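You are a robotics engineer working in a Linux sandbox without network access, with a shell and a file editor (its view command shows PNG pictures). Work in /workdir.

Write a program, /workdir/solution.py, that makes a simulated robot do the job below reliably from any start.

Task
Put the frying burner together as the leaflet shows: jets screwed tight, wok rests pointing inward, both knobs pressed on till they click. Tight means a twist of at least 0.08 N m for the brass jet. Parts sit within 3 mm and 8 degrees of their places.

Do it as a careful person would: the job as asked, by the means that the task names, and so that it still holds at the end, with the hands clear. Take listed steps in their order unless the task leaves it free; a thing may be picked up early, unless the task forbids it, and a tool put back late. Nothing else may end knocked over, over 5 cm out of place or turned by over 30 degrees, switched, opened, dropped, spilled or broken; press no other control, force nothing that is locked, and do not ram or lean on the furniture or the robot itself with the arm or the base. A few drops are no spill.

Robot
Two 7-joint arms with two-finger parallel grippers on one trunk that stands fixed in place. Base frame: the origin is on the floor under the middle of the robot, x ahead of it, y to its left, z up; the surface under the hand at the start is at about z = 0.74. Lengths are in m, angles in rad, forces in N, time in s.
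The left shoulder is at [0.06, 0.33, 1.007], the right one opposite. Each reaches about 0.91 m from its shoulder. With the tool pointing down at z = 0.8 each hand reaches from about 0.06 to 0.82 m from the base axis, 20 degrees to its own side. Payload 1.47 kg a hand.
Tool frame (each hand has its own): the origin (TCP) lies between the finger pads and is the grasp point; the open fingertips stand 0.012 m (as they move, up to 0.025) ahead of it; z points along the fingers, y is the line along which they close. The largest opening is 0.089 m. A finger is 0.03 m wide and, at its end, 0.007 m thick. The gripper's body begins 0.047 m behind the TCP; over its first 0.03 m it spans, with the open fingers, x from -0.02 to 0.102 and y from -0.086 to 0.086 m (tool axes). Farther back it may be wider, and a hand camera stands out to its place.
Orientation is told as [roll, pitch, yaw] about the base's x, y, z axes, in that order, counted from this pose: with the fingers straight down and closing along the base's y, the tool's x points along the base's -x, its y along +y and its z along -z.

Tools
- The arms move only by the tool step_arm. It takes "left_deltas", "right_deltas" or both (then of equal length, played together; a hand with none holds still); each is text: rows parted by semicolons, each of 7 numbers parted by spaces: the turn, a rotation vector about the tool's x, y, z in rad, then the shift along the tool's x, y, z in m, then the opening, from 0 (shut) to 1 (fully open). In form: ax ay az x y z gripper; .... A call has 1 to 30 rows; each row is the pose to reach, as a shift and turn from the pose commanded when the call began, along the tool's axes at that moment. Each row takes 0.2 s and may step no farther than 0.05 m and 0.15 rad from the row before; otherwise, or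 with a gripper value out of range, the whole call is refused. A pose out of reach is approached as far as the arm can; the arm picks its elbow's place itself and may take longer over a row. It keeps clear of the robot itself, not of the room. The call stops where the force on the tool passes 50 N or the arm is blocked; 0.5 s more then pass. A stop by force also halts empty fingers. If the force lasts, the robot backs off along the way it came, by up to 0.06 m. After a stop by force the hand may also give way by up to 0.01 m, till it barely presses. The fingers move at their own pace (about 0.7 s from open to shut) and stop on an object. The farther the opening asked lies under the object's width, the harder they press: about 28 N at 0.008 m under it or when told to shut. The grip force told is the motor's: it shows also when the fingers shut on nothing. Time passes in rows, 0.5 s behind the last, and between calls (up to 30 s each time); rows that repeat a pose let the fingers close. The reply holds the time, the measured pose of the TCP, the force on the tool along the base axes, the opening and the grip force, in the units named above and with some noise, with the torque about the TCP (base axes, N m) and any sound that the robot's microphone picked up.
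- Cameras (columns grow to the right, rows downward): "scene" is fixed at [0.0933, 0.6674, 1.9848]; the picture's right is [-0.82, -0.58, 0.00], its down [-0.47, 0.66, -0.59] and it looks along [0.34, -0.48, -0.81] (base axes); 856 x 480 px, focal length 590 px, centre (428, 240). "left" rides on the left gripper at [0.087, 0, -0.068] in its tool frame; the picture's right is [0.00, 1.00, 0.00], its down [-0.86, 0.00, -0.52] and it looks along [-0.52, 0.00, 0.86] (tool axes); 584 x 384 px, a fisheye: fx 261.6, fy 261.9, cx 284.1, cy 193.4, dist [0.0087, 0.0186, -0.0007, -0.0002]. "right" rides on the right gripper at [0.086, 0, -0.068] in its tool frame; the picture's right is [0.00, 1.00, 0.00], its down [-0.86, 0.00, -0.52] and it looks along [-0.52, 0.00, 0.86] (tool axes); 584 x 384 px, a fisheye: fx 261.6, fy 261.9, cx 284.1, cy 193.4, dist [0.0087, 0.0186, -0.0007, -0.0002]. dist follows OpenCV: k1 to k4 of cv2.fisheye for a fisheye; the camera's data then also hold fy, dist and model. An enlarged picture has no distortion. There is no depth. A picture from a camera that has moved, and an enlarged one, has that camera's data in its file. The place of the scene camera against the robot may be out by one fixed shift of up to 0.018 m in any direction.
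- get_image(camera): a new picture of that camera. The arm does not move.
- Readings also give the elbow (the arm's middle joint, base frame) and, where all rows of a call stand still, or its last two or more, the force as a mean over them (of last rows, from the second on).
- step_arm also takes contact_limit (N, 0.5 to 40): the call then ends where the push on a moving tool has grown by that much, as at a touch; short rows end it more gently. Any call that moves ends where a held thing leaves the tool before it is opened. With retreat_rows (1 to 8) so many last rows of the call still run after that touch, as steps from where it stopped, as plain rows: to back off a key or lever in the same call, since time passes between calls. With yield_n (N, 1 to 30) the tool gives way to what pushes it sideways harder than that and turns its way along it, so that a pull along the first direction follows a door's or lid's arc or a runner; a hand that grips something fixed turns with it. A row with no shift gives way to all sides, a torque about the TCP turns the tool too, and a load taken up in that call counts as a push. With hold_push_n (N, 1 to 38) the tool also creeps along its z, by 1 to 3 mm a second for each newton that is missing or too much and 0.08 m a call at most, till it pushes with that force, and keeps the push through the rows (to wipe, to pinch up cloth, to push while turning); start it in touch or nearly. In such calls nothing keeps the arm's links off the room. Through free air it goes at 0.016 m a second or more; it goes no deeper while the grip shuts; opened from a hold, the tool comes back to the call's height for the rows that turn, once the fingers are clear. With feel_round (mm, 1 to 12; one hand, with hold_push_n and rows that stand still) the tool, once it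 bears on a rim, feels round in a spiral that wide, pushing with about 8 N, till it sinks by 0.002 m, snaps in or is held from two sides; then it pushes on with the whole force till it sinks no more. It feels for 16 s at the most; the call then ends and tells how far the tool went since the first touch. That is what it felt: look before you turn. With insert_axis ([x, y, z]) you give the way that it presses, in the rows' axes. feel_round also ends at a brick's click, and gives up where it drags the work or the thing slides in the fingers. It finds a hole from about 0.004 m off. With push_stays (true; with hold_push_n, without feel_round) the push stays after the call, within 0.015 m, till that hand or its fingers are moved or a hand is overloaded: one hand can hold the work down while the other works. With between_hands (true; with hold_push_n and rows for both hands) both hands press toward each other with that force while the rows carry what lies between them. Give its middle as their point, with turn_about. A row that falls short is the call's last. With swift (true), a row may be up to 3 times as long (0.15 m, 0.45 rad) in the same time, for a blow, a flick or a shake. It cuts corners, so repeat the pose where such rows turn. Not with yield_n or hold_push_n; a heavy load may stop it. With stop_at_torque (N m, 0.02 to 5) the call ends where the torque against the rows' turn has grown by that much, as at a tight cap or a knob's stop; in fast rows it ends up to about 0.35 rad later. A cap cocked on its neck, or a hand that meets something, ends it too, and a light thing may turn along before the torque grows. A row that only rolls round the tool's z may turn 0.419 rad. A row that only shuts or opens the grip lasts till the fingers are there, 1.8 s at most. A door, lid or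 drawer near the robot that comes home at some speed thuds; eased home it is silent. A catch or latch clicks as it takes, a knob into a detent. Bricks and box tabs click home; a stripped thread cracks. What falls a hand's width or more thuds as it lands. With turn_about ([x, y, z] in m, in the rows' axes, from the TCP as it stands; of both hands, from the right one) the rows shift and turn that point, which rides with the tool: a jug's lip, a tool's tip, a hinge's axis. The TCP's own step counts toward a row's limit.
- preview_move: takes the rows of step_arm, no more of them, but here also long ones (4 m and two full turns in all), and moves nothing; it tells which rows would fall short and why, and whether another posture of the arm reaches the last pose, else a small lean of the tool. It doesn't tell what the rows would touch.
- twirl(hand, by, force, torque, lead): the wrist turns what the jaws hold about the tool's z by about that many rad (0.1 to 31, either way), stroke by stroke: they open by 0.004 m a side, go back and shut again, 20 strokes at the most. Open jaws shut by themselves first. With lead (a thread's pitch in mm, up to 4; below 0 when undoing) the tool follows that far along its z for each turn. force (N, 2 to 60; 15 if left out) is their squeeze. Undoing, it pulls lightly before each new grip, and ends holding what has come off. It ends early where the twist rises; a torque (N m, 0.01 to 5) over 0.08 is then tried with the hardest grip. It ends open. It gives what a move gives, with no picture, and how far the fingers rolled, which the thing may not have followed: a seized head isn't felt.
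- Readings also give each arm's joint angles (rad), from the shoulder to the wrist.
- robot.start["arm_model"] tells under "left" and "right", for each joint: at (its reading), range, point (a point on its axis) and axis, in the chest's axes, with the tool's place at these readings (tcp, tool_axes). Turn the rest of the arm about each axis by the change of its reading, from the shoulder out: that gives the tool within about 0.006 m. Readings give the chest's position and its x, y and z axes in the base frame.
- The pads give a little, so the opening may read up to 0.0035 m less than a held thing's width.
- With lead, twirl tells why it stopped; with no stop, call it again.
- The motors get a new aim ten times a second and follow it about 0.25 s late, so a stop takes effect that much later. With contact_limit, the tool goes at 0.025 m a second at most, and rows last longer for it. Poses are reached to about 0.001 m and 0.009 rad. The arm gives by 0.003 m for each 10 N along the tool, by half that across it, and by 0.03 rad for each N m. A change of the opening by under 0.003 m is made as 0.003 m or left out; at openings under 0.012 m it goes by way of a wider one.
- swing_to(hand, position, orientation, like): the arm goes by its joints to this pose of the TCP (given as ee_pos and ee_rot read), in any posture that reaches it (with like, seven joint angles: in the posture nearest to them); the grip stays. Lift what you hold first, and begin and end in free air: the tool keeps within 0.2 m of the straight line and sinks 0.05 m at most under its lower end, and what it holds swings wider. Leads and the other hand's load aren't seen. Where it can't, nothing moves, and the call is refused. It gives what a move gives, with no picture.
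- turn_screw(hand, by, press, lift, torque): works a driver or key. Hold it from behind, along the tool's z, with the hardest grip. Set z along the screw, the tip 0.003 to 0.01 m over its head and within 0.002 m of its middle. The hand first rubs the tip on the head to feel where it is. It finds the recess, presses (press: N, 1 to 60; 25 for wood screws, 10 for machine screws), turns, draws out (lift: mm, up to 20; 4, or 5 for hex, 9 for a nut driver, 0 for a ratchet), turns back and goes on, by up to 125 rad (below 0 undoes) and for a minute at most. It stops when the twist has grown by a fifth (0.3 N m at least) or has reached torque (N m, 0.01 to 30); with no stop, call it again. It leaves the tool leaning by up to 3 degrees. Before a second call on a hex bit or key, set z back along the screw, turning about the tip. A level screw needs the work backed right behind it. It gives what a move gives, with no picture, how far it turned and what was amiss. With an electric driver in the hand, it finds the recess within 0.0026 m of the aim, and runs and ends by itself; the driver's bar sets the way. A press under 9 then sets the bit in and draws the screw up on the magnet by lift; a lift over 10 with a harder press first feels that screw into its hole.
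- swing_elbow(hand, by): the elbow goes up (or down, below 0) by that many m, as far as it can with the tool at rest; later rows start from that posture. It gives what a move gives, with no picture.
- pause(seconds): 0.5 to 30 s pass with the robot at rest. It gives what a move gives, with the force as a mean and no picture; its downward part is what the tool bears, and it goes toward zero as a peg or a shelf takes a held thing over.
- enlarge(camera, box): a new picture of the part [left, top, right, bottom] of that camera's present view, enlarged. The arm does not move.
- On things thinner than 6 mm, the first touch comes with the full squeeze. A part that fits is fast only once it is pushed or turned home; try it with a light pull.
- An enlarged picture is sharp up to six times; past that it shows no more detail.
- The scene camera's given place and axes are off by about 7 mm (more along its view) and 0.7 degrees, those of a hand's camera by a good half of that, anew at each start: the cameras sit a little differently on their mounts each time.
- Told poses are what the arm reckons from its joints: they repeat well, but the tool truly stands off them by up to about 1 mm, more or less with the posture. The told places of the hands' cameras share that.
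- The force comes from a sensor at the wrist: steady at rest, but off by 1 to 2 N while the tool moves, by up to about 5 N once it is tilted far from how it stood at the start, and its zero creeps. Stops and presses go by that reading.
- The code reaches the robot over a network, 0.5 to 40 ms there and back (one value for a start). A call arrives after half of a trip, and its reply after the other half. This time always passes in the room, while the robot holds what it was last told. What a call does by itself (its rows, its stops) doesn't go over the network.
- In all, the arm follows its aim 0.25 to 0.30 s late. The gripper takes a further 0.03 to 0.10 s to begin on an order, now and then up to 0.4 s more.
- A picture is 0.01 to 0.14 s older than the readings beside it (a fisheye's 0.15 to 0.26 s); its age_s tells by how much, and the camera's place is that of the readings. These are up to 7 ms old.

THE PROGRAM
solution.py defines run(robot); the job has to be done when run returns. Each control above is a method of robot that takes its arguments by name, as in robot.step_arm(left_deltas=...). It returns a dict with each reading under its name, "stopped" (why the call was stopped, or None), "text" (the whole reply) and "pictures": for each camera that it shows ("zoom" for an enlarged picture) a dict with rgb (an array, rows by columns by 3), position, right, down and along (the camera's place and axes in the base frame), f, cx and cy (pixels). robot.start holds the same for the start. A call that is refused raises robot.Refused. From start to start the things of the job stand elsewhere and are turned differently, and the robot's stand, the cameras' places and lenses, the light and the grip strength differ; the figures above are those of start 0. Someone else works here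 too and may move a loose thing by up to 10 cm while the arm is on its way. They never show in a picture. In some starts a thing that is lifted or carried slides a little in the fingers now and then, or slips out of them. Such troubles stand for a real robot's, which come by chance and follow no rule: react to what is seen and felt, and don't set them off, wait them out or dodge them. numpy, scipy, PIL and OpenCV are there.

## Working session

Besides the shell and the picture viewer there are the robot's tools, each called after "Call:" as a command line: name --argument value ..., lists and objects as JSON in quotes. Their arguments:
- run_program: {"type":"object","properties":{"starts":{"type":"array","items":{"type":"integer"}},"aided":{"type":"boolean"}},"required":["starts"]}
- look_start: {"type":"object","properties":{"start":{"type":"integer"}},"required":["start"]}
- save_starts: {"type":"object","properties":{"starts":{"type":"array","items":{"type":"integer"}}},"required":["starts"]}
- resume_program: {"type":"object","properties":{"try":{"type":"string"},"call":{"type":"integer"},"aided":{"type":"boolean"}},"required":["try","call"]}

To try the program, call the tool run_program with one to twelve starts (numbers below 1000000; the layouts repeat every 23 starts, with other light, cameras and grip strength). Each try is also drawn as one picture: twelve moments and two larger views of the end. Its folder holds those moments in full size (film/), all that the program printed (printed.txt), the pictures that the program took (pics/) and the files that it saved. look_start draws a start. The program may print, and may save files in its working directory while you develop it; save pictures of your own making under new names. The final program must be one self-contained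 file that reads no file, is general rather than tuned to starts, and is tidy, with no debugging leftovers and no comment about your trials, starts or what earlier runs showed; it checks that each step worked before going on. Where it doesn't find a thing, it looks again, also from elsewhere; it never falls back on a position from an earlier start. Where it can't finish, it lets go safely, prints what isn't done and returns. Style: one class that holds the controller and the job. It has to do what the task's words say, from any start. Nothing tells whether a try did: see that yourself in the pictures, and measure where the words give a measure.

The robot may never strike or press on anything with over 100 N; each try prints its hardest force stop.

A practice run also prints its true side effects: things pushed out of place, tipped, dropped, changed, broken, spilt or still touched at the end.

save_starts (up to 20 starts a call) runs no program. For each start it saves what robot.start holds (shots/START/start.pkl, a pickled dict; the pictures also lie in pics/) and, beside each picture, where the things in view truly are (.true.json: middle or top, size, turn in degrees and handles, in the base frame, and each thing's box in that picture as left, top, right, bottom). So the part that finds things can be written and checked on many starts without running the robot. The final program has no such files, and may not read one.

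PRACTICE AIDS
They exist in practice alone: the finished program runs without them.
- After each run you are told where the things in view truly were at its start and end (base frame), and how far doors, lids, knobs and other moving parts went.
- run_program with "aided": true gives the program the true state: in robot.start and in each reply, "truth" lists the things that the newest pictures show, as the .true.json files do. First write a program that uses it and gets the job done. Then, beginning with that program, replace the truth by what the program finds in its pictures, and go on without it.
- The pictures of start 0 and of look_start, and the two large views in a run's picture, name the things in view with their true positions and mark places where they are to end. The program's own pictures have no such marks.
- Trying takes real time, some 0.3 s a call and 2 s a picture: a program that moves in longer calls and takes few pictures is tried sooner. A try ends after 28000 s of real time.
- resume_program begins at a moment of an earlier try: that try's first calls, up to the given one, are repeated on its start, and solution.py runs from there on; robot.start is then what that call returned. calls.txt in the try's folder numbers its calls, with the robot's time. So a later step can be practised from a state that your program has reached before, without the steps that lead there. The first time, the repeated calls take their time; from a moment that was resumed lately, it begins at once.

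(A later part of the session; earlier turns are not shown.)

```bash
cd /workdir && cat dev/src/00_head.py dev/src/10_geom.py dev/src/20_move.py
```

```text
"""Assembles the frying burner as its leaflet shows.

The hand cameras are calibrated on the burner base, the loose parts are found in a survey of the
table, and each part is then measured from close by, gripped, measured again in the fingers, fitted
under force control and checked in a picture.  Poses are 4 x 4 matrices; shapes are given in mm.
"""
from contextlib import suppress
from itertools import product
from types import SimpleNamespace as Record

import cv2
import numpy as np
from scipy.spatial import ConvexHull
from scipy.spatial.transform import Rotation

MM = 0.001
HANDS = ('left', 'right')
SIDE = {'left': 1, 'right': -1}
TOOL_DOWN = np.diag([-1.0, 1.0, -1.0, 1.0])
FULL_OPENING = 0.0887
WRIST_BEHIND, WRIST_ASIDE, WRIST_REACH = 0.247, 0.076, 0.640
UPPER_ARM, FOREARM, FOREARM_CRANK = 0.301, 0.351, 0.218
LOFTY = 0.30      # height over the table at which an arm may swing freely
WORK_AREA = ((-0.43, 0.33), (-0.58, 0.58))      # about the middle of the burner base
MAP_ORIGIN, MAP_SIZE = np.array([0, -0.85]), (1300, 1700)      # of the height maps
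DECK, DISC = 0.050, 0.127      # height and radius of the burner base
STUD_CIRCLE = 0.040
SOCKET_CIRCLE = 0.100
STEMS = {'red knob': (-0.148, 0.027), 'black knob': (-0.148, -0.027)}
SURE, LIKELY = 0.45, 0.25      # agreement between a shape's edges and the pictures
HOVER = 0.035      # height from which a part or a seat is looked at
PITCH = 0.0011      # of the jets' thread
STROKE_STEP = 0.12
JET_OPENING = 0.0205      # of the fingers as they go back between two strokes
SNUG, TIGHT = 0.07, 0.10      # twist (N m) that ends the quick strokes, and that a jet has to bear
ROUNDS = 10      # moves, searches and setbacks allowed for one part
UPRIGHT = 0.98      # cosine of the greatest tilt of a part that stands on its foot
VERBOSE = False  # DEV

# How many there are of each thing, its order of symmetry, the cue that gives it away from above,
# and the radii (mm) between which that cue shows.
THINGS = {
    'rack': (1, 2, 'cream', 0, 50),
    'head': (1, 6, 'brass', 34, 46),
    'shield': (1, 24, 'any', 64, 78),
    'seal': (1, 24, 'red', 14, 25),
    'red knob': (1, 24, 'red', 0, 14),
    'rest': (4, 1, 'dark', 0, 12),
    'black knob': (1, 24, 'dark', 0, 14),
    'jet': (6, 24, 'brass', 0, 7),
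    'spreader': (1, 24, 'any', 0, 20),
}

# Ways to grip: the point between the pads (mm), the turns of the fingers round the part and their
# roll (degrees), the width and how far the fingertips reach past the point (mm), and a handicap.
# Grips with a handicap of MAKESHIFT serve only to get a part out of a tight spot.
MAKESHIFT = 3.0
KNOB_GRIPS = [((0, 0, 26), (0,), 0, 34, (6, 9), 0)]
GRIPS = {
    'seal': [((0, 0, 4.5), (0,), 0, 50, (2.8,), 0)],
    'head': [((0, 0, 28), range(0, 60, 15), 0, 32, (9, 5), 0), ((40, 0, 21.5), range(0, 360, 30), 0, 8, (4.5,), MAKESHIFT)],
    'jet': [((0, 0, 21.5), (0,), 0, 16, (5, 8), 0), ((0, 0, 9), (0,), 0, 19, (5,), MAKESHIFT),
            ((0, 0, 15.5), (0,), 90, 31, (6,), MAKESHIFT)],
    'spreader': [((0, 0, 23.5), (0,), 0, 50, (7, 4), 0)],
    'shield': [((0, 71, 33), (0, 180), 0, 4.4, (11, 7), 0)],
    'rest': [((0, 0, 60), (0, 180), 0, 11.8, (14, 7), 0), ((12.9, 0, 51), (90, 270), 0, 53.7, (6, 4), 0.6),
             ((0, 0, 58), (35, 145, 215, 325), 0, 36, (10,), MAKESHIFT)],
    'red knob': KNOB_GRIPS,
    'black knob': KNOB_GRIPS,
}
GAPS = ((0.005, 0.0), (0.0028, 0.35))      # between a part and each open finger, and the cost
LEANS = (0, 5, 10, 15, 20, 27, 35, 45, 55, 70, 90, 110, 135, 180)


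class BurnerJob:
    """The controller of both arms, and the job that they do."""

    def __init__(self, robot):
        self.robot = robot
        self.now = dict(robot.start)
        self.shapes = self.make_shapes()
        chest = np.array(self.now['chest position'])
        self.shoulder = {h: chest + self.now['arm_model'][h]['point'][0] for h in HANDS}
        self.offset = {h: np.zeros(3) for h in HANDS}
        self.aim = {h: self.tool(h) for h in HANDS}
        self.opening = {h: self.now[h + '_width'] for h in HANDS}
        self.mount_error = {h: np.eye(4) for h in HANDS}
        self.lens, self.mount, self.views = {}, {}, []
        for hand in HANDS:
            data = (robot.start['pictures'] if hand in robot.start['pictures']
                    else robot.get_image(camera=hand)['pictures'])[hand]
            self.mount[hand] = np.linalg.inv(self.tool(hand)) @ self.told_camera(data)
            self.lens[hand] = self.picture(hand, data)
            self.views.append(self.lens[hand])
        self.table = 0.74
        self.base = None
        self.fixtures = []      # the burner base and the leaflet
        self.things = []        # loose parts, fitted parts and the jet rack
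        self.active = None      # the hand that is out over the table
        self.held = None        # the part in the fingers
        self.in_hand = None     # its pose in the tool frame
        self.held_width = 0.0
        self.lost = None        # where a part went missing
        self.attempt = []       # the hand and the poses of the move under way
        self.shunned = []       # those of the moves that have failed
        self.memo = {}          # hulls and grips, once worked out

    # ------------------------------------------------------------------ poses and shapes

    @staticmethod
    def frame(place=(0, 0, 0), yaw=0.0, pitch=0.0, roll=0.0):
        pose = np.eye(4)
        pose[:3, :3] = Rotation.from_euler('xyz', [roll, pitch, yaw]).as_matrix()
        pose[:3, 3] = place
        return pose

    @staticmethod
    def nudge(change):
        """The pose made of a shift (first three numbers) and a rotation vector."""
        pose = np.eye(4)
        pose[:3, :3] = cv2.Rodrigues(np.asarray(change[3:6], float))[0]
        pose[:3, 3] = change[:3]
        return pose

    @staticmethod
    def difference(start, end):
        """Shift and rotation vector that lead from one pose to another, in the first one's axes."""
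        step = np.linalg.inv(start) @ end
        return np.r_[step[:3, 3], Rotation.from_matrix(step[:3, :3]).as_rotvec()]

    @staticmethod
    def apply(pose, points):
        return np.asarray(points) @ pose[:3, :3].T + pose[:3, 3]

    @staticmethod
    def shifted(pose, x=0.0, y=0.0, z=0.0):
        pose = pose.copy()
        pose[..., :3, 3] += (x, y, z)
        return pose

    @staticmethod
    def wrap(angle, period=2 * np.pi):
        return (angle + period / 2) % period - period / 2

    @staticmethod
    def yaw_of(pose):
        return np.arctan2(-pose[..., 0, 1], pose[..., 1, 1])

    @staticmethod
    def lathe(profile, sides=32, at=(0, 0)):
        turn = np.arange(sides) * 2 * np.pi / sides
        return np.array([(at[0] + r * np.cos(a), at[1] + r * np.sin(a), z) for r, z in profile for a in turn])

    @staticmethod
    def tube(inner, outer, low, high, sides):
        return [np.array([(r * np.cos(a), r * np.sin(a), z) for r in (inner, outer) for z in (low, high)
                          for a in np.array([i, i + 1]) * 2 * np.pi / sides]) for i in range(sides)]

    @staticmethod
    def block(xs, ys, zs):
        return np.array(list(product(xs, ys, zs)), float)

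    @staticmethod
    def slab(outline, half):
        """An outline in x and z, drawn out along y."""
        return np.array([(x, y, z) for x, z in outline for y in (-half, half)], float)

    @staticmethod
    def shape(solids, spacing=None):
        """A union of convex solids; with a spacing also points along its edges, each with the
        edge's direction and the normals of the two faces that meet there."""
        solids = [np.asarray(s, float) * MM for s in solids]
        hulls = [ConvexHull(s) for s in solids]
        planes = [np.unique(h.equations.round(7), axis=0) for h in hulls]
        middles = np.array([s.mean(0) for s in solids])
        radii = np.array([np.linalg.norm(s - m, axis=1).max() for s, m in zip(solids, middles)])
        shape = Record(solids=solids, planes=planes, middles=middles, radii=radii, corners=np.vstack(solids))
        shape.centre = np.average(middles, axis=0, weights=[h.volume for h in hulls])
        if spacing:
            rows = []
            for k, (solid, hull) in enumerate(zip(solids, hulls)):
                normals = hull.equations[:, :3]
                for i, side in product(range(len(normals)), range(3)):
                    j = hull.neighbors[i, side]
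                    if j > i and normals[i] @ normals[j] < 0.9999:
                        a, b = solid[np.delete(hull.simplices[i], side)]
                        length = np.linalg.norm(b - a)
                        count = max(1, round(length / (spacing * MM)))
                        rows += [[k, *(a + t * (b - a)), *((b - a) / length), *normals[i], *normals[j]]
                                 for t in (np.arange(count) + 0.5) / count]
            rows = np.array(rows)
            for k, p in enumerate(planes):
                rows = rows[(rows[:, 0] == k) | ((rows[:, 1:4] @ p[:, :3].T + p[:, 3]).max(1) > 1e-5)]
            shape.points, shape.tangents, shape.face_a, shape.face_b = np.split(rows[:, 1:], 4, axis=1)
        return shape

    def make_shapes(self):
        lathe, tube, block, slab, corner = self.lathe, self.tube, self.block, self.slab, 1 / np.cos(np.pi / 6)
        base = [lathe([(126.8, 40), (126.8, 49), (125.8, 50)], 96), *tube(61.9, 66.5, 49, 56, 48),
                lathe([(12 * corner, 49), (12 * corner, 69.3), (10.7 * corner, 71.5)], 6),
                block((-181.2, -130), (-51, 51), (0, 36))]
        base += [lathe([(3.9, 35), (3.9, 52.6), (2.8, 54)], 24, np.array(at) / MM) for at in STEMS.values()]
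        feet = [block((-168, -144), (-80, -50), (0, 24)), block((-181, -130), (-51, 51), (0, 36))]
        for quarter in range(4):
            turn = self.frame(yaw=np.pi / 4 + quarter * np.pi / 2)
            feet += [self.apply(turn, solid) for solid in (block((100, 143), (-13.5, 13.5), (0, 6.5)),
                                                           block((126, 139), (-6.5, 6.5), (0, 11)),
                                                           block((100, 120), (-10, 10), (0, 45)))]
            for sign, (half, span, axes) in product((1, -1), ((16.5, 11.5, [0, 1, 2]), (11.5, 20.7, [1, 0, 2]))):
                wall = [(half, 49), (half + 4.2, 49), (half + 4.2, 62), (half + 1.5, 62), (half, 60.5)]
                wall = slab([(sign * x, z) for x, z in wall], span)[:, axes]
                base.append(self.apply(turn, wall + (SOCKET_CIRCLE / MM, 0, 0)))
        studs = [lathe([(4, 13), (4, 24.5), (3, 26)], 24, at) for at in lathe([(STUD_CIRCLE / MM, 0)], 6)[:, :2]]
        knob = self.shape([lathe([(12, 0), (12, 21)]), lathe([(17, 20), (17, 30.5), (15.6, 32)])], 1.5)
        return {
            'base': self.shape(base, 4),
            'plain base': self.shape([base[0], *base[49:53]], 4),
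            'leaflet': self.shape([slab([(0, 0), (137, 259), (139, 258), (2, 0)], 211),
                                   block((2, 205), (-210, 210), (0, 1))], 10),
            'rack': self.shape([block((-73.7, 73.7), (-49, 49), (0, 7.5)),
                                *(lathe([(3, 7), (3, 17)], 4, at) for at in product((-50, 0, 50), (-25, 25)))], 3),
            'feet': self.shape(feet),
            'seal': self.shape(tube(14.5, 25, 0, 8, 48), 2),
            'head': self.shape([lathe([(54, 0), (54, 14)], 96), lathe([(16, 13), (16, 35), (15, 36)]),
                                lathe([(5, 35), (5, 50.5), (4, 52)], 24), *studs], 2),
            'jet': self.shape([lathe([(8.25 * corner, 0), (8.25 * corner, 14)], 6),
                               lathe([(8, 13), (8, 25.8), (6.2, 31)]), lathe([(3.6, 30), (3.6, 31.1)], 24)], 1),
            'spreader': self.shape([lathe([(13, 0), (13, 22)]),
                                    lathe([(25, 21), (25, 26), (24, 27), (15, 29.2), (4, 30.2)], 48)], 2),
            'shield': self.shape(tube(69.9, 72.7, 0, 40, 96), 5),
            'rest': self.shape([block((-15.8, 15.8), (-10.9, 10.9), (0, 16.2)), block((-14, 12), (-5.9, 5.9), (15, 47)),
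                                slab([(-14, 45.8), (39.7, 45.8), (39.7, 54.8), (-4.4, 81.6), (-14, 81.6)], 5.9)], 2),
            'red knob': knob,
            'black knob': knob,
        }

    @staticmethod
    def fingertip(width):
        """How far the fingertips stand ahead of the TCP at this opening."""
        return np.sqrt(0.055 ** 2 - (width / 2 - 0.009) ** 2) - 0.0297

    def hand_solids(self, width):
        """The fingers and the gripper's body, in mm and in the tool frame."""
        tip, pad = self.fingertip(width) / MM, width / 2 / MM
        solids = [self.block((-27, 27), (-55, 55), (-150, -45))]
        for mirror in ((1, 1, 1), (1, -1, 1)):
            link = [(pad + 1, tip - 44), (pad + 17, tip - 42), (pad + 52, tip - 64), (pad + 52, tip - 80), (25, -75)]
            solids += [self.block((-15, 15), (pad, pad + 7.2), (tip - 48, tip)) * mirror,
                       self.block((-9, 9), (pad + 7, pad + 13.7), (tip - 48, tip - 12)) * mirror,
                       self.slab(link, 16)[:, [1, 0, 2]] * mirror]
        return solids

    # ------------------------------------------------------------------ moving the arms

    def call(self, control, **arguments):
        reply = getattr(self.robot, control)(**arguments)
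        self.now.update(reply)
        if self.held:
            self.held.pose = self.tool(self.active) @ self.in_hand
        self.log_call(control, arguments, reply)  # DEV
        return reply

    def tool(self, hand):
        roll, pitch, yaw = self.now[hand + '_ee_rot']
        return self.frame(self.now[hand + '_ee_pos'] + self.offset[hand], yaw, pitch, roll) @ TOOL_DOWN

    def arm_state(self, hand, poses):
        """The arm at these tool poses, its elbow raised: the wrist's place, distance and heading from the
        shoulder, how plainly it is bent downward, and the last joint's turn from the middle of its range."""
        axis = poses[..., :3, 2]
        forearm = flange = poses[..., :3, 3] - WRIST_BEHIND * axis - self.shoulder[hand]
        for _ in range(3):
            aside = forearm - (forearm * axis).sum(-1, keepdims=True) * axis
            wrist = flange - WRIST_ASIDE * aside / (np.linalg.norm(aside, axis=-1, keepdims=True) + 1e-9)
            stretch, heading = np.linalg.norm(wrist, axis=-1), np.arctan2(wrist[..., 1], wrist[..., 0])
            fold = np.arccos(np.clip((FOREARM ** 2 + stretch ** 2 - UPPER_ARM ** 2) / (2 * FOREARM * stretch), -1, 1))
            slope = np.arcsin(wrist[..., 2] / stretch) - fold - FOREARM_CRANK
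            forearm = np.stack([np.cos(slope) * np.cos(heading), np.cos(slope) * np.sin(heading), np.sin(slope)], -1)
        outward = axis[..., 0] * np.cos(heading) + axis[..., 1] * np.sin(heading)
        return Record(wrist=wrist + self.shoulder[hand], stretch=stretch, heading=heading,
                      bend=np.sin(slope) * outward - np.cos(slope) * axis[..., 2],
                      turn=np.arctan2(*((aside * poses[..., :3, k]).sum(-1) for k in (1, 0))))

    def coordinates(self, hand, pose, present=False):
        """Place, yaw, pitch and roll of a tool pose; the yaw has no jump within the last joint's range."""
        roll, pitch, yaw = Rotation.from_matrix((pose @ TOOL_DOWN)[:3, :3]).as_euler('xyz')
        arm = self.arm_state(hand, pose)
        near = arm.heading + SIDE[hand] * np.pi + (SIDE[hand] * self.now[hand + '_joint angles'][6] if present else arm.turn)
        return np.r_[pose[:3, 3], near + self.wrap(yaw - near), pitch, roll]

    def path(self, hand, goals, stride, swing):
        """Poses along straight lines through the goals; the wrist turns the way that its range allows."""
        here, poses = self.coordinates(hand, self.aim[hand], present=True), []
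        for goal in goals:
            there = self.coordinates(hand, goal)
            if abs(self.wrap(there[3] - here[3])) < 0.1 and np.linalg.norm(there[:2] - here[:2]) < 0.03:
                there[3] = here[3] + self.wrap(there[3] - here[3])
            way = there - here
            count = int(max(np.linalg.norm(way[:3]) / stride, np.abs(way[3:]).sum() / swing)) + 1
            for t in np.arange(1, count + 1) / count:
                point = here + t * way
                poses.append(self.frame(point[:3], *point[3:]) @ TOOL_DOWN)
            here = there
        return poses

    def rows(self, hand, poses, widths):
        """Poses and openings in the form that step_arm takes, with no jump in the rotation vector."""
        rows, last = [], np.zeros(3)
        for pose, width in zip(poses, widths):
            step = self.difference(self.aim[hand], pose)
            other = step[3:] * (1 - 2 * np.pi / max(np.linalg.norm(step[3:]), 1e-9))
            last = min((step[3:], other), key=lambda turn: np.linalg.norm(turn - last))
            rows.append(' '.join(f'{v:.5f}' for v in (*last, *step[:3], np.clip(width / FULL_OPENING, 0, 1))))
        return ';'.join(rows)

    def play(self, hand, poses, widths=None, **options):
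        """Runs through the poses; tells whether that went to the end without a stop."""
        widths = [self.opening[hand]] * len(poses) if widths is None else widths
        while poses:
            turned = np.cumsum([np.linalg.norm(self.difference(a, b)[3:])
                                for a, b in zip([self.aim[hand]] + poses[:29], poses)])
            count = len(turned) if options.get('stop_at_torque') else int((turned < 4.4).sum())
            reply = self.call('step_arm', **{hand + '_deltas': self.rows(hand, poses[:count], widths)}, **options)
            self.opening[hand] = widths[count - 1]
            error = self.difference(poses[count - 1], self.tool(hand))
            if reply['stopped'] or 'hold_push_n' in options or np.linalg.norm(error[:3]) > 0.003:
                self.aim[hand] = self.tool(hand)
            else:
                self.aim[hand] = poses[count - 1] @ self.nudge(0.4 * error)
            if self.held and self.now[hand + '_width'] < 0.5 * self.held_width:
                raise RuntimeError(f'the {self.held.kind} has slipped out of the fingers')
            if reply['stopped']:
                return False
            poses, widths = poses[count:], widths[count:]
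        return True

    def move(self, hand, *goals, width=None, settle=0, stride=0.045, swing=0.14, **options):
        if width is not None:
            self.opening[hand] = min(width, FULL_OPENING)
        poses = self.path(hand, goals, stride, swing)
        return self.play(hand, poses + poses[-1:] * settle, **options)

    def set_fingers(self, hand, width):
        self.opening[hand] = min(width, FULL_OPENING)
        self.play(hand, [self.aim[hand]] * 2)
        return self.now[hand + '_width']

    def down_pose(self, place, yaw, lean=0.0):
        return self.frame(place, yaw, lean) @ TOOL_DOWN

    def reaches(self, hand, *goals):
        """Asks the robot whether the hand can go through these poses."""
        poses, stride = [self.aim[hand]] * 31, 0.1
        while len(poses) > 30:
            poses, stride = self.path(hand, goals, stride, 4 * stride), 1.3 * stride
        reply = self.robot.preview_move(**{hand + '_deltas': self.rows(hand, poses, [self.opening[hand]] * len(poses))})
        self.log('preview', len(poses), reply['text']) if hand + ' hand would fall short' in reply else 0  # DEV
        return hand + ' hand would fall short' not in reply

    def raise_elbow(self, hand):
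        """Keeps the elbow above the line to the wrist, where the joints have most room."""
        heading = self.arm_state(hand, self.tool(hand)).heading
        x, y, _ = self.now[hand + '_elbow'] - self.shoulder[hand]
        if abs(y * np.cos(heading) - x * np.sin(heading)) > 0.05:
            self.call('swing_elbow', hand=hand, by=0.3)
            self.aim[hand] = self.tool(hand)

    def contorted(self, hand):
        joints = self.now[hand + '_joint angles']
        return abs(joints[2]) > 1.5 or abs(joints[4]) > 2.2

    def swing(self, hand, goal):
        """Takes the hand high up and swings the arm by its joints into its usual posture, facing a goal."""
        way, rise = (self.aim[hand][:3, 3] - self.shoulder[hand])[:2], self.table + LOFTY - self.aim[hand][2, 3]
        if rise > 0.05:
            inward = way * min(0.55 / np.linalg.norm(way) - 1, 0)
            self.rise(hand, rise / 3)
            self.move(hand, self.shifted(self.aim[hand], *inward, self.table + LOFTY - self.aim[hand][2, 3]), stride=0.02)
        arm = self.arm_state(hand, goal)
        heading, turn = float(np.clip(arm.heading, -0.9, 0.9)), float(np.clip(arm.turn, -2.7, 2.7))
        place = self.shoulder[hand][:2] + 0.38 * np.array([np.cos(heading), np.sin(heading)])
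        if self.tool(hand)[2, 3] > self.table + LOFTY - 0.1:
            with suppress(self.robot.Refused):
                self.call('swing_to', hand=hand, position=[*place.tolist(), self.table + LOFTY],
                          orientation=[0, 0, self.wrap(heading + np.pi + turn)],
                          like=[-SIDE[hand] * heading, -0.4, 0, 2.2, 0, 1.3, SIDE[hand] * turn])
                self.log('swung', hand, np.array(self.now[hand + '_joint angles']))  # DEV
        self.aim[hand] = self.tool(hand)

    def arrived(self, hand, goal):
        error = self.difference(goal, self.tool(hand))
        self.log('travel error', error * 1000) if np.abs(error[:3]).max() > 0.004 else 0  # DEV
        return np.linalg.norm(error[:3]) < 0.006 and np.linalg.norm(error[3:]) < 0.04

    def pass_over(self, hand, goal, width):
        """Takes the hand and what it holds up and over all that is in the way, till it is above a pose."""
        start, relief = self.aim[hand], self.relief()
        level = self.shifted(goal, z=start[2, 3] - goal[2, 3])
        points = np.vstack([np.vstack(self.hull(opening, 0.002)[2:])[::2] for opening in (self.opening[hand], width or 0.01)])
        if self.held:
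            points = np.vstack([points, self.apply(self.in_hand, self.held.shape.points)])
        floor = self.table + (0.08 if np.linalg.norm(level[:3, 3] - start[:3, 3]) > 0.03 and not self.held else 0)
        points = self.spread(np.array(self.path(hand, [level], 0.008, 0.08)), points)
        height = start[2, 3] + self.sunk(np.maximum(relief.wide, floor), points).max() + 0.015
        up, over = (self.shifted(pose, z=max(height - pose[2, 3], 0)) for pose in (start, goal))
        pace = dict(stride=0.03, swing=0.12) if self.held else dict(stride=0.06, swing=0.28, swift=True)
        if up[2, 3] > start[2, 3] + 0.002 and not (self.move(hand, up, stride=0.02) and self.arrived(hand, up)):
            return False
        self.raise_elbow(hand)
        return self.move(hand, over, width=width, settle=1, **pace) and self.arrived(hand, over)

    def travel(self, hand, goal, width=None):
        """Takes the hand over the things on the table and down into a pose; tells whether it got there."""
        sweep = self.arm_state(hand, goal).heading - self.arm_state(hand, self.aim[hand]).heading
        if self.contorted(hand) or abs(sweep) > 0.5 and self.aim[hand][2, 3] > self.table + LOFTY - 0.02:
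            self.swing(hand, goal)
        if not self.pass_over(hand, goal, width) or self.contorted(hand):
            self.swing(hand, goal)
            if not self.pass_over(hand, goal, width):
                return False
        self.raise_elbow(hand)
        if self.aim[hand][2, 3] > goal[2, 3] + 0.002 and not self.move(hand, goal, stride=0.005, contact_limit=8):
            self.rise(hand)
        return self.arrived(hand, goal)

    def lower(self, hand, goal, beyond=0.0):
        """Goes gently into a pose, or on till something is touched; tells how far above it the hand stays."""
        self.move(hand, self.shifted(goal, z=-beyond), stride=0.004, contact_limit=5)
        return self.tool(hand)[2, 3] - goal[2, 3]

    def rise(self, hand, height=HOVER):
        self.move(hand, self.shifted(self.aim[hand], z=height), stride=0.01)

    def park(self, hand):
        """Takes a hand out of the way."""
        pose = self.down_pose((0.37, 0.54 * SIDE[hand], self.table + LOFTY), SIDE[hand] * 1.2)
        if self.active:
            self.travel(hand, pose, FULL_OPENING)
        else:
            self.swing(hand, pose)

    def use(self, hand):
        """Makes room for this hand."""
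        for other in HANDS:
            if self.active is None or self.active == other != hand:
                self.park(other)
        self.active = hand
```

```bash
cd /workdir && cat dev/src/30_cam.py dev/src/40_fit.py dev/src/50_find.py
```

```text
    # ------------------------------------------------------------------ cameras

    @staticmethod
    def told_camera(data):
        pose = np.eye(4)
        axes = np.column_stack([data['right'], data['down'], data['along']])
        pose[:3, :3] = Rotation.from_matrix(axes).as_matrix()
        pose[:3, 3] = data['position']
        return pose

    def picture(self, hand, data):
        told = self.told_camera(data)
        return Record(hand=hand, told=told, tool=told @ np.linalg.inv(self.mount[hand]),
                      width=self.now[hand + '_width'], rgb=np.asarray(data['rgb']), cache={},
                      focal=np.array([data['f'], data.get('fy', data['f'])]),
                      centre=np.array([data['cx'], data['cy']]),
                      fisheye=np.array(data['dist']) if data.get('model') == 'fisheye' else None)

    def camera(self, view):
        return self.shifted(view.told @ self.mount_error[view.hand], *self.offset[view.hand])

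    def project(self, view, points, camera=None):
        points = np.asarray(points)
        inverse = np.linalg.inv(self.camera(view) if camera is None else camera).astype(points.dtype)
        x, y, z = (inverse[:3, :3] @ points.reshape(-1, 3).T + inverse[:3, 3:]).reshape(3, *points.shape[:-1])
        if view.fisheye is None:
            scale = 1 / np.maximum(z, 1e-4)
        else:
            radius = np.sqrt(x * x + y * y) + 1e-9
            angle = np.arctan2(radius, z)
            scale = angle * np.polyval(np.array([*view.fisheye[::-1], 1], points.dtype), angle * angle) / radius
        (fx, fy), (cx, cy) = view.focal.tolist(), view.centre.tolist()
        return np.stack([cx + fx * x * scale, cy + fy * y * scale], -1)

    def snap(self, hand):
        self.call('pause', seconds=0.5)
        return self.picture(hand, self.call('get_image', camera=hand)['pictures'][hand])

    def zoom(self, hand, points, border=12):
        """An enlarged picture of the part of the present view that holds these points."""
        lens = self.lens[hand]
        pixels = self.project(lens, points, self.tool(hand) @ self.mount[hand] @ self.mount_error[hand])
        size = np.array(lens.rgb.shape[1::-1])
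        low, high = np.clip(pixels.min(0), 0, size), np.clip(pixels.max(0), 0, size)
        half = int(np.clip((high - low).max() / 2 + border, 50, 150))
        middle = np.clip((low + high) / 2, half, size - half).astype(int)
        box = [int(v) for v in (*(middle - half), *(middle + half))]
        return self.picture(hand, self.call('enlarge', camera=hand, box=box)['pictures']['zoom'])

    def look(self, hand, points):
        """A wide picture, and an enlarged one of these points."""
        return [self.snap(hand), self.zoom(hand, points)]

    # ------------------------------------------------------------------ matching shapes to pictures

    @staticmethod
    def blocked(shape, points, eye):
        """Which points the shape hides from the eye; all in the shape's frame."""
        way = eye - points
        length = np.linalg.norm(way, axis=1)
        way = way / length[:, None]
        apart = shape.middles - points[:, None]
        along = np.clip((apart * way[:, None]).sum(2), 0, length[:, None])
        near = ((apart - along[..., None] * way[:, None]) ** 2).sum(2) < shape.radii ** 2
        hidden = np.zeros(len(points), bool)
        for k in np.flatnonzero(near.any(0)):
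            rays, planes = np.flatnonzero(near[:, k] & ~hidden), shape.planes[k]
            rate = way[rays] @ planes[:, :3].T + 1e-12
            meet = -(points[rays] @ planes[:, :3].T + planes[:, 3] + 2e-5) / rate
            enter = np.where(rate < 0, meet, 3e-4).max(1, initial=3e-4)
            hidden[rays] = enter < np.minimum(np.where(rate > 0, meet, 9).min(1), length[rays])
        return hidden

    def unseen(self, view, points, others=()):
        """Which points lie outside the picture, behind the fingers or behind other things."""
        camera = self.camera(view)
        pixels, sight = self.project(view, points), points - camera[:3, 3]
        hidden = ((pixels < 3) | (pixels > np.array(view.rgb.shape[1::-1]) - 4)).any(1)
        hidden |= sight @ camera[:3, 2] < 0.53 * np.linalg.norm(sight, axis=1)
        hidden |= self.project(self.lens[view.hand], points, camera)[:, 1] > 350
        if 'fingers' not in view.cache:
            view.cache['fingers'] = self.shape(self.hand_solids(view.width)[1:])
        fingers = Record(shape=view.cache['fingers'], pose=self.shifted(view.tool, *self.offset[view.hand]))
        for other in (fingers, *others):
            inverse = np.linalg.inv(other.pose)
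            hidden[~hidden] = self.blocked(other.shape, self.apply(inverse, points[~hidden]),
                                           self.apply(inverse, camera[:3, 3]))
        return hidden

    def outline(self, view, shape, pose, others=(), most=900):
        """The points of a shape's rims and creases that a view shows, with their directions."""
        eye = self.apply(np.linalg.inv(pose), self.camera(view)[:3, 3])
        front_a, front_b = (((eye - shape.points) * face).sum(1) > 0 for face in (shape.face_a, shape.face_b))
        crease = (shape.face_a * shape.face_b).sum(1) < 0.9
        chosen = np.flatnonzero((front_a ^ front_b) | (front_a & front_b & crease))
        chosen = chosen[::len(chosen) // most + 1]
        chosen = chosen[~self.unseen(view, self.apply(pose, shape.points[chosen]), others)]
        chosen = chosen[~self.blocked(shape, shape.points[chosen], eye)]
        return shape.points[chosen], shape.tangents[chosen]

    def normals(self, view, points, tangents):
        """The pixels of edge points, and the directions across their edges in the picture."""
        pixels = self.project(view, points)
        along = self.project(view, points + 1e-4 * tangents) - pixels
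        along /= np.linalg.norm(along, axis=-1, keepdims=True) + 1e-12
        return pixels, along[..., ::-1] * (1, -1)

    @staticmethod
    def sample(image, pixels):
        pixels = np.float32(pixels)
        return cv2.remap(image, pixels[..., 0], pixels[..., 1], cv2.INTER_LINEAR, borderMode=cv2.BORDER_REPLICATE)

    @staticmethod
    def smooth(view):
        if 'smooth' not in view.cache:
            view.cache['smooth'] = cv2.GaussianBlur(np.float32(view.rgb), (0, 0), 0.8 if view.fisheye is not None else 1.1)
        return view.cache['smooth']

    def edge_field(self, view, blur=0):
        """For each pixel how surely an edge passes there, as a vector at twice the edge's angle."""
        if blur not in view.cache:
            if blur:
                view.cache[blur] = cv2.GaussianBlur(self.edge_field(view), (0, 0), blur)
            else:
                down, right = np.gradient(np.log(self.smooth(view) + 25), axis=(0, 1))
                power = (right ** 2 + down ** 2).sum(2, keepdims=True)
                field = np.dstack([(right ** 2 - down ** 2).sum(2), (2 * right * down).sum(2)])
                view.cache[blur] = field / (power + max(6 * np.median(power), 4e-4))
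        return view.cache[blur]

    def agreement(self, shape, pose, views, others=(), shifts=((0, 0, 0),), blur=0, most=300):
        """How well the pictures show a shape's edges at a pose, from 0 to 1, for each of some shifts."""
        total, count = np.zeros(len(shifts)), 1e-9
        for view in views:
            points, tangents = self.outline(view, shape, pose, others, most)
            if len(points) > 8:
                points = self.apply(pose, points)
                x, y = self.normals(view, points, tangents @ pose[:3, :3].T)[1].T
                pixels = self.project(view, np.float32(points) + np.float32(shifts)[:, None])
                field = self.sample(self.edge_field(view, blur), pixels)
                total += field[..., 0] @ (x * x - y * y) + field[..., 1] @ (2 * x * y)
                count += len(points)
        return total / (count + 20)

    def sweep(self, shape, poses, views, others=(), span=0.012, step=0.002, blur=1):
        """The best of some poses, each also shifted over a level grid, and its agreement."""
        line = np.arange(-span, span + step / 2, step)
        shifts = self.block(line, line, [0])
        scores = np.array([self.agreement(shape, pose, views, others, shifts, blur, 160) for pose in poses])
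        best, shift = np.unravel_index(scores.argmax(), scores.shape)
        return self.shifted(poses[best], *shifts[shift]), scores.max()

    def find_edges(self, view, points, tangents, reach):
        """The nearest clear edge across each point's own: its pixel, its normal and a weight."""
        pixels, across = self.normals(view, points, tangents)
        steps = np.arange(-reach - 1, reach + 1.01, 0.5)
        line = pixels[:, None] + steps[:, None] * across[:, None]
        along = across[:, None, ::-1] * (1, -1)
        profile = sum(self.sample(self.smooth(view), line + k * along) for k in (-1.5, 0, 1.5)) / 3
        slope = np.linalg.norm(profile[:, 2:] - profile[:, :-2], axis=2) * 100 / (profile[:, 1:-1].mean(2) + 40)
        before, here, after = slope[:, :-2], slope[:, 1:-1], slope[:, 2:]
        merit = ((here >= before) & (here > after)) * np.minimum(here, 10) * np.exp(-(steps[2:-2] / reach) ** 2)
        best = np.arange(len(points)), merit.argmax(1)
        bend = np.minimum(before[best] - 2 * here[best] + after[best], -1e-6)
        offset = steps[2:-2][best[1]] + np.clip(0.25 * (before[best] - after[best]) / bend, -0.5, 0.5)
        weight = np.clip(here[best] / 8, 0, 1) * (merit[best] > 0) * (here[best] > 1.5)
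        return pixels + offset[:, None] * across, across, weight

    def fit(self, shape, pose, views, others=(), slack=(0.01, 0.01, 0, 0, 0, 0.3), reaches=(4, 2, 1),
            axes=None, calibrate=None):
        """Moves a shape till its edges lie on those in the pictures, looking for them within each
        of the reaches (mm) in turn.  The slack tells how far it may shift and turn along the given
        axes (level ones through the shape, if none); with calibrate, that hand's camera moves too."""
        axes = self.frame(self.apply(pose, shape.centre)) if axes is None else axes
        local, mount = np.linalg.inv(axes) @ pose, self.mount_error[calibrate or HANDS[0]]
        slack = np.r_[slack, [0.005] * 3 + [0.01] * 3 if calibrate else [0] * 6]
        free, state = np.flatnonzero(slack), np.zeros(12)

        def placed(state):
            if calibrate:
                self.mount_error[calibrate] = mount @ self.nudge(state[6:])
            return axes @ self.nudge(state[:6]) @ local

        def misfit(state):
            pose = placed(state)
            return np.concatenate([((self.project(view, self.apply(pose, points)) - pixels) * across).sum(1) / scale
                                   for view, points, scale, pixels, across, _ in matches])

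        for reach in reaches:
            pose, matches = placed(state), []
            for view in views:
                points, tangents = self.outline(view, shape, pose, others)
                if len(points) > 8:
                    distance = np.linalg.norm(self.apply(pose, points).mean(0) - view.told[:3, 3])
                    pixels = max(1.5, np.ceil(2 * reach * MM * view.focal[0] / distance) / 2)
                    matches.append((view, points, max(0.4, pixels / 5),
                                    *self.find_edges(view, self.apply(pose, points), tangents @ pose[:3, :3].T, pixels)))
            for _ in range(4 if matches else 0):
                error = misfit(state)
                slopes = np.column_stack([(misfit(state + 1e-6 * np.eye(12)[k]) - error) / 1e-6 for k in free])
                weights = 0.1 * np.concatenate([match[-1] for match in matches]) / (1 + error ** 2)
                state[free] -= np.linalg.solve(slopes.T * weights @ slopes + np.diag(slack[free] ** -2.0),
                                               slopes.T * weights @ error + state[free] / slack[free] ** 2)
        return placed(state)

    # ------------------------------------------------------------------ finding things

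    def thing(self, kind, pose):
        return Record(kind=kind, shape=self.shapes[kind], pose=pose, host=None, merit=0.0, patch=None)

    def middle(self, thing):
        return self.apply(thing.pose, thing.shape.centre)

    def corners(self, thing):
        return self.apply(thing.pose, thing.shape.corners)

    def lowest(self, thing):
        return self.corners(thing)[:, 2].min()

    def around(self, thing):
        """All else that may hide a thing or be in the way."""
        return [other for other in self.fixtures + self.things if other is not thing]

    def resting_poses(self, kind):
        """The ways in which a thing can lie on a level surface, upright first, its middle over the origin."""
        shape = self.shapes[kind]
        planes = ConvexHull(shape.corners).equations
        heights = -(planes[:, :3] @ shape.centre + planes[:, 3])
        overhangs = ((shape.centre + heights[:, None] * planes[:, :3]) @ planes[:, :3].T + planes[:, 3]).max(1)
        poses = {}
        for k in np.lexsort((overhangs, planes[:, 2].round(1))):
            x, y, z = planes[k, :3]
            key = (round(x, 1), round(y, 1), round(z, 1)) if THINGS[kind][1] == 1 else round(z, 1)
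            if key not in poses and overhangs[k] < 1e-4:
                poses[key] = self.frame((0, 0, heights[k]), 0, np.arcsin(x), np.arctan2(-y, -z)) @ self.frame(-shape.centre)
        return list(poses.values())[:1 if kind in ('rack', 'head', 'shield', 'seal') else None]

    def cues(self, views, level, others):
        """Maps of the work area: how much it looks like brass, red and so on just above a level."""
        x, y = np.meshgrid(*(np.arange(*limits, 2 * MM) for limits in WORK_AREA), indexing='ij')
        points = np.float32(np.dstack([x + self.base[0, 3], y + self.base[1, 3], np.full_like(x, level + 0.015)]))
        sums, total = 0, 1e-6
        for view in views:
            coarse = cv2.resize(points, None, fx=0.25, fy=0.25, interpolation=cv2.INTER_AREA)
            seen = ~self.unseen(view, coarse.reshape(-1, 3), others).reshape(coarse.shape[:2])
            seen = np.float32(cv2.resize(np.float32(seen), x.shape[::-1]) > 0.9)
            if not seen.any():
                continue
            picture = self.sample(self.smooth(view), self.project(view, points))
            fill = cv2.blur(picture * seen[..., None], (81, 81)) / (cv2.blur(seen, (81, 81))[..., None] + 1e-4)
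            ground = cv2.medianBlur(np.uint8(np.where(seen[..., None] > 0, picture, fill)), 51)
            picture = np.log(picture + 10)
            contrast = picture - np.log(np.float32(ground) + 10)
            tint = picture - np.median(picture[seen > 0] - picture[seen > 0].mean(1, keepdims=True), axis=0)
            warm, red = tint[..., 0] - tint[..., 2], tint[..., 0] - tint[..., 1]
            cues = {'brass': np.minimum(warm / 0.7, 4 - 6 * red / np.maximum(warm, 0.1)),
                    'red': (red - 0.3) / 0.2,
                    'dark': np.minimum(-contrast.mean(2) / 0.35, 2 - np.abs(warm) / 0.2),
                    'cream': np.minimum(warm / 0.1, 3 - warm / 0.15),
                    'any': np.abs(contrast).max(2) / 0.2}
            weight = seen / np.linalg.norm(points - view.told[:3, 3], axis=2) ** 3
            sums = sums + weight * np.clip(list(cues.values()), 0, 1) ** 2
            total = total + weight
        return Record(points=points, level=level, hidden=total < 3, maps=dict(zip(cues, sums / (total + 3))))

    def vacant(self, cues):
        """A map of where no known thing stands on the level of these cues."""
        free = np.ones(cues.points.shape[:2], np.uint8)
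        for other in self.fixtures + self.things:
            for solid in other.shape.solids if other.kind != 'rack' else ():
                corners = self.apply(other.pose, solid)
                if corners[:, 2].min() < cues.level + 0.03 and corners[:, 2].max() > cues.level + 0.007:
                    cells = np.int32((corners[:, 1::-1] - cues.points[0, 0, 1::-1]) / (2 * MM) + 0.5)
                    cv2.fillConvexPoly(free, cv2.convexHull(cells), 0)
        return cv2.erode(free, np.ones((7, 7)))

    def candidates(self, kind, cues):
        """Yields the likeliest places of a kind of thing, apart from those of the things known by then."""
        _, _, cue, inner, outer = THINGS[kind]
        radius = np.hypot(*np.mgrid[-50:51, -50:51]) * 2
        inside, outside = (radius >= inner) & (radius <= outer), (radius > outer + 4) & (radius < outer + 20)
        clutter = np.maximum(cues.maps[cue], cues.hidden * (cue == 'any'))
        surround = cv2.filter2D(clutter, -1, outside / outside.sum()) * (0.9 if cue == 'any' else 0.4)
        untried = np.ones(cues.points.shape[:2], np.uint8)
        for _ in range(THINGS[kind][0] + 8):
            free = self.vacant(cues)
            merit = cv2.filter2D(cues.maps[cue] * free, -1, inside / inside.sum()) - surround
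            merit *= untried * free
            if merit.max() < 0.04:
                return
            row, column = np.unravel_index(merit.argmax(), merit.shape)
            cv2.circle(untried, (int(column), int(row)), max(9, outer // 3), 0, -1)
            yield cues.points[row, column] - (0, 0, 0.015)

    def best_views(self, views, place, others, count=6):
        """The nearest views that show a place."""
        probes = place + self.block((-0.01, 0.01), (-0.01, 0.01), (0.01, 0.03))
        merits = [np.mean(~self.unseen(view, probes, others)) / np.linalg.norm(view.told[:3, 3] - place) ** 2
                  for view in views]
        return [views[k] for k in np.argsort(merits)[::-1][:count] if merits[k] > 0]

    def support(self, place):
        """A place on the table, raised if it is on the rack."""
        for rack in (thing for thing in self.things if thing.kind == 'rack'):
            if (np.abs(self.apply(np.linalg.inv(rack.pose), place)) < (0.072, 0.047, 0.005)).all():
                return place + (0, 0, 0.008)
        return place

    def recognise(self, kind, place, views, tumbled):
        """A thing of this kind near a place, in the pose that suits the views best."""
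        shape, symmetry, others = self.shapes[kind], THINGS[kind][1], self.around(None)
        views, best = self.best_views(views, place, others), self.thing(kind, self.frame(place))
        for k, resting in enumerate(self.resting_poses(kind)[:None if tumbled else 1]):
            period = 2 * np.pi / (symmetry if abs(resting[2, 2]) > 0.99 else 1)
            step = 0.08 if kind in ('rack', 'head') else np.pi / 12
            poses = [self.frame(self.support(place), yaw) @ resting for yaw in np.arange(0, period - 0.01, step)]
            pose = self.sweep(shape, poses, views[:4], others, span=0.024 if kind in ('rack', 'rest') else 0.014)[0]
            pose = self.fit(shape, pose, views, others, reaches=(4, 3, 2, 1.5))
            merit = self.agreement(shape, pose, views, others)[0] - 0.03 * (k > 0)
            if merit > best.merit:
                best.pose, best.merit = pose, merit
            if merit > SURE:
                break
        return best

    def lacking(self, kind):
        return THINGS[kind][0] - sum(thing.kind == kind for thing in self.things)

    def find_things(self, views, level):
        """Looks in the views for the things that are not known yet; doubtful finds come last."""
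        cues, doubtful = self.cues(views, level, self.fixtures), []

        def accept(found):
            apart = [np.linalg.norm(self.middle(found) - self.middle(other)) for other in self.things
                     if other.kind != 'rack']
            if self.lacking(found.kind) and min(apart, default=1) > 0.015:
                self.things.append(found)

        for tumbled, kind in product((False, True), THINGS):
            for place in self.candidates(kind, cues) if self.lacking(kind) else ():
                found = self.recognise(kind, place, views, tumbled or kind == 'jet')
                print('   ', kind, (place[:2] * 1000).round(), round(found.merit, 2), found.pose[2, 2].round(2)) if VERBOSE else 0  # DEV
                if found.merit > SURE:
                    accept(found)
                elif found.merit > LIKELY:
                    doubtful.append(found)
                if not self.lacking(kind):
                    break
        for found in sorted(doubtful, key=lambda found: -found.merit):
            accept(found)

    def find_leaflet(self, views):
        """The leaflet stands behind the base; it is not to be touched."""
        shape = self.shapes['leaflet']
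        poses = [self.base @ self.frame((0.15, 0, 0), yaw) for yaw in np.arange(-0.3, 0.31, 0.05)]
        pose = self.sweep(shape, poses, views, self.fixtures, span=0.16, step=0.008, blur=3)[0]
        pose = self.fit(shape, pose, views, self.fixtures, reaches=(10, 6, 3))
        self.fixtures.append(self.thing('leaflet', pose))
```

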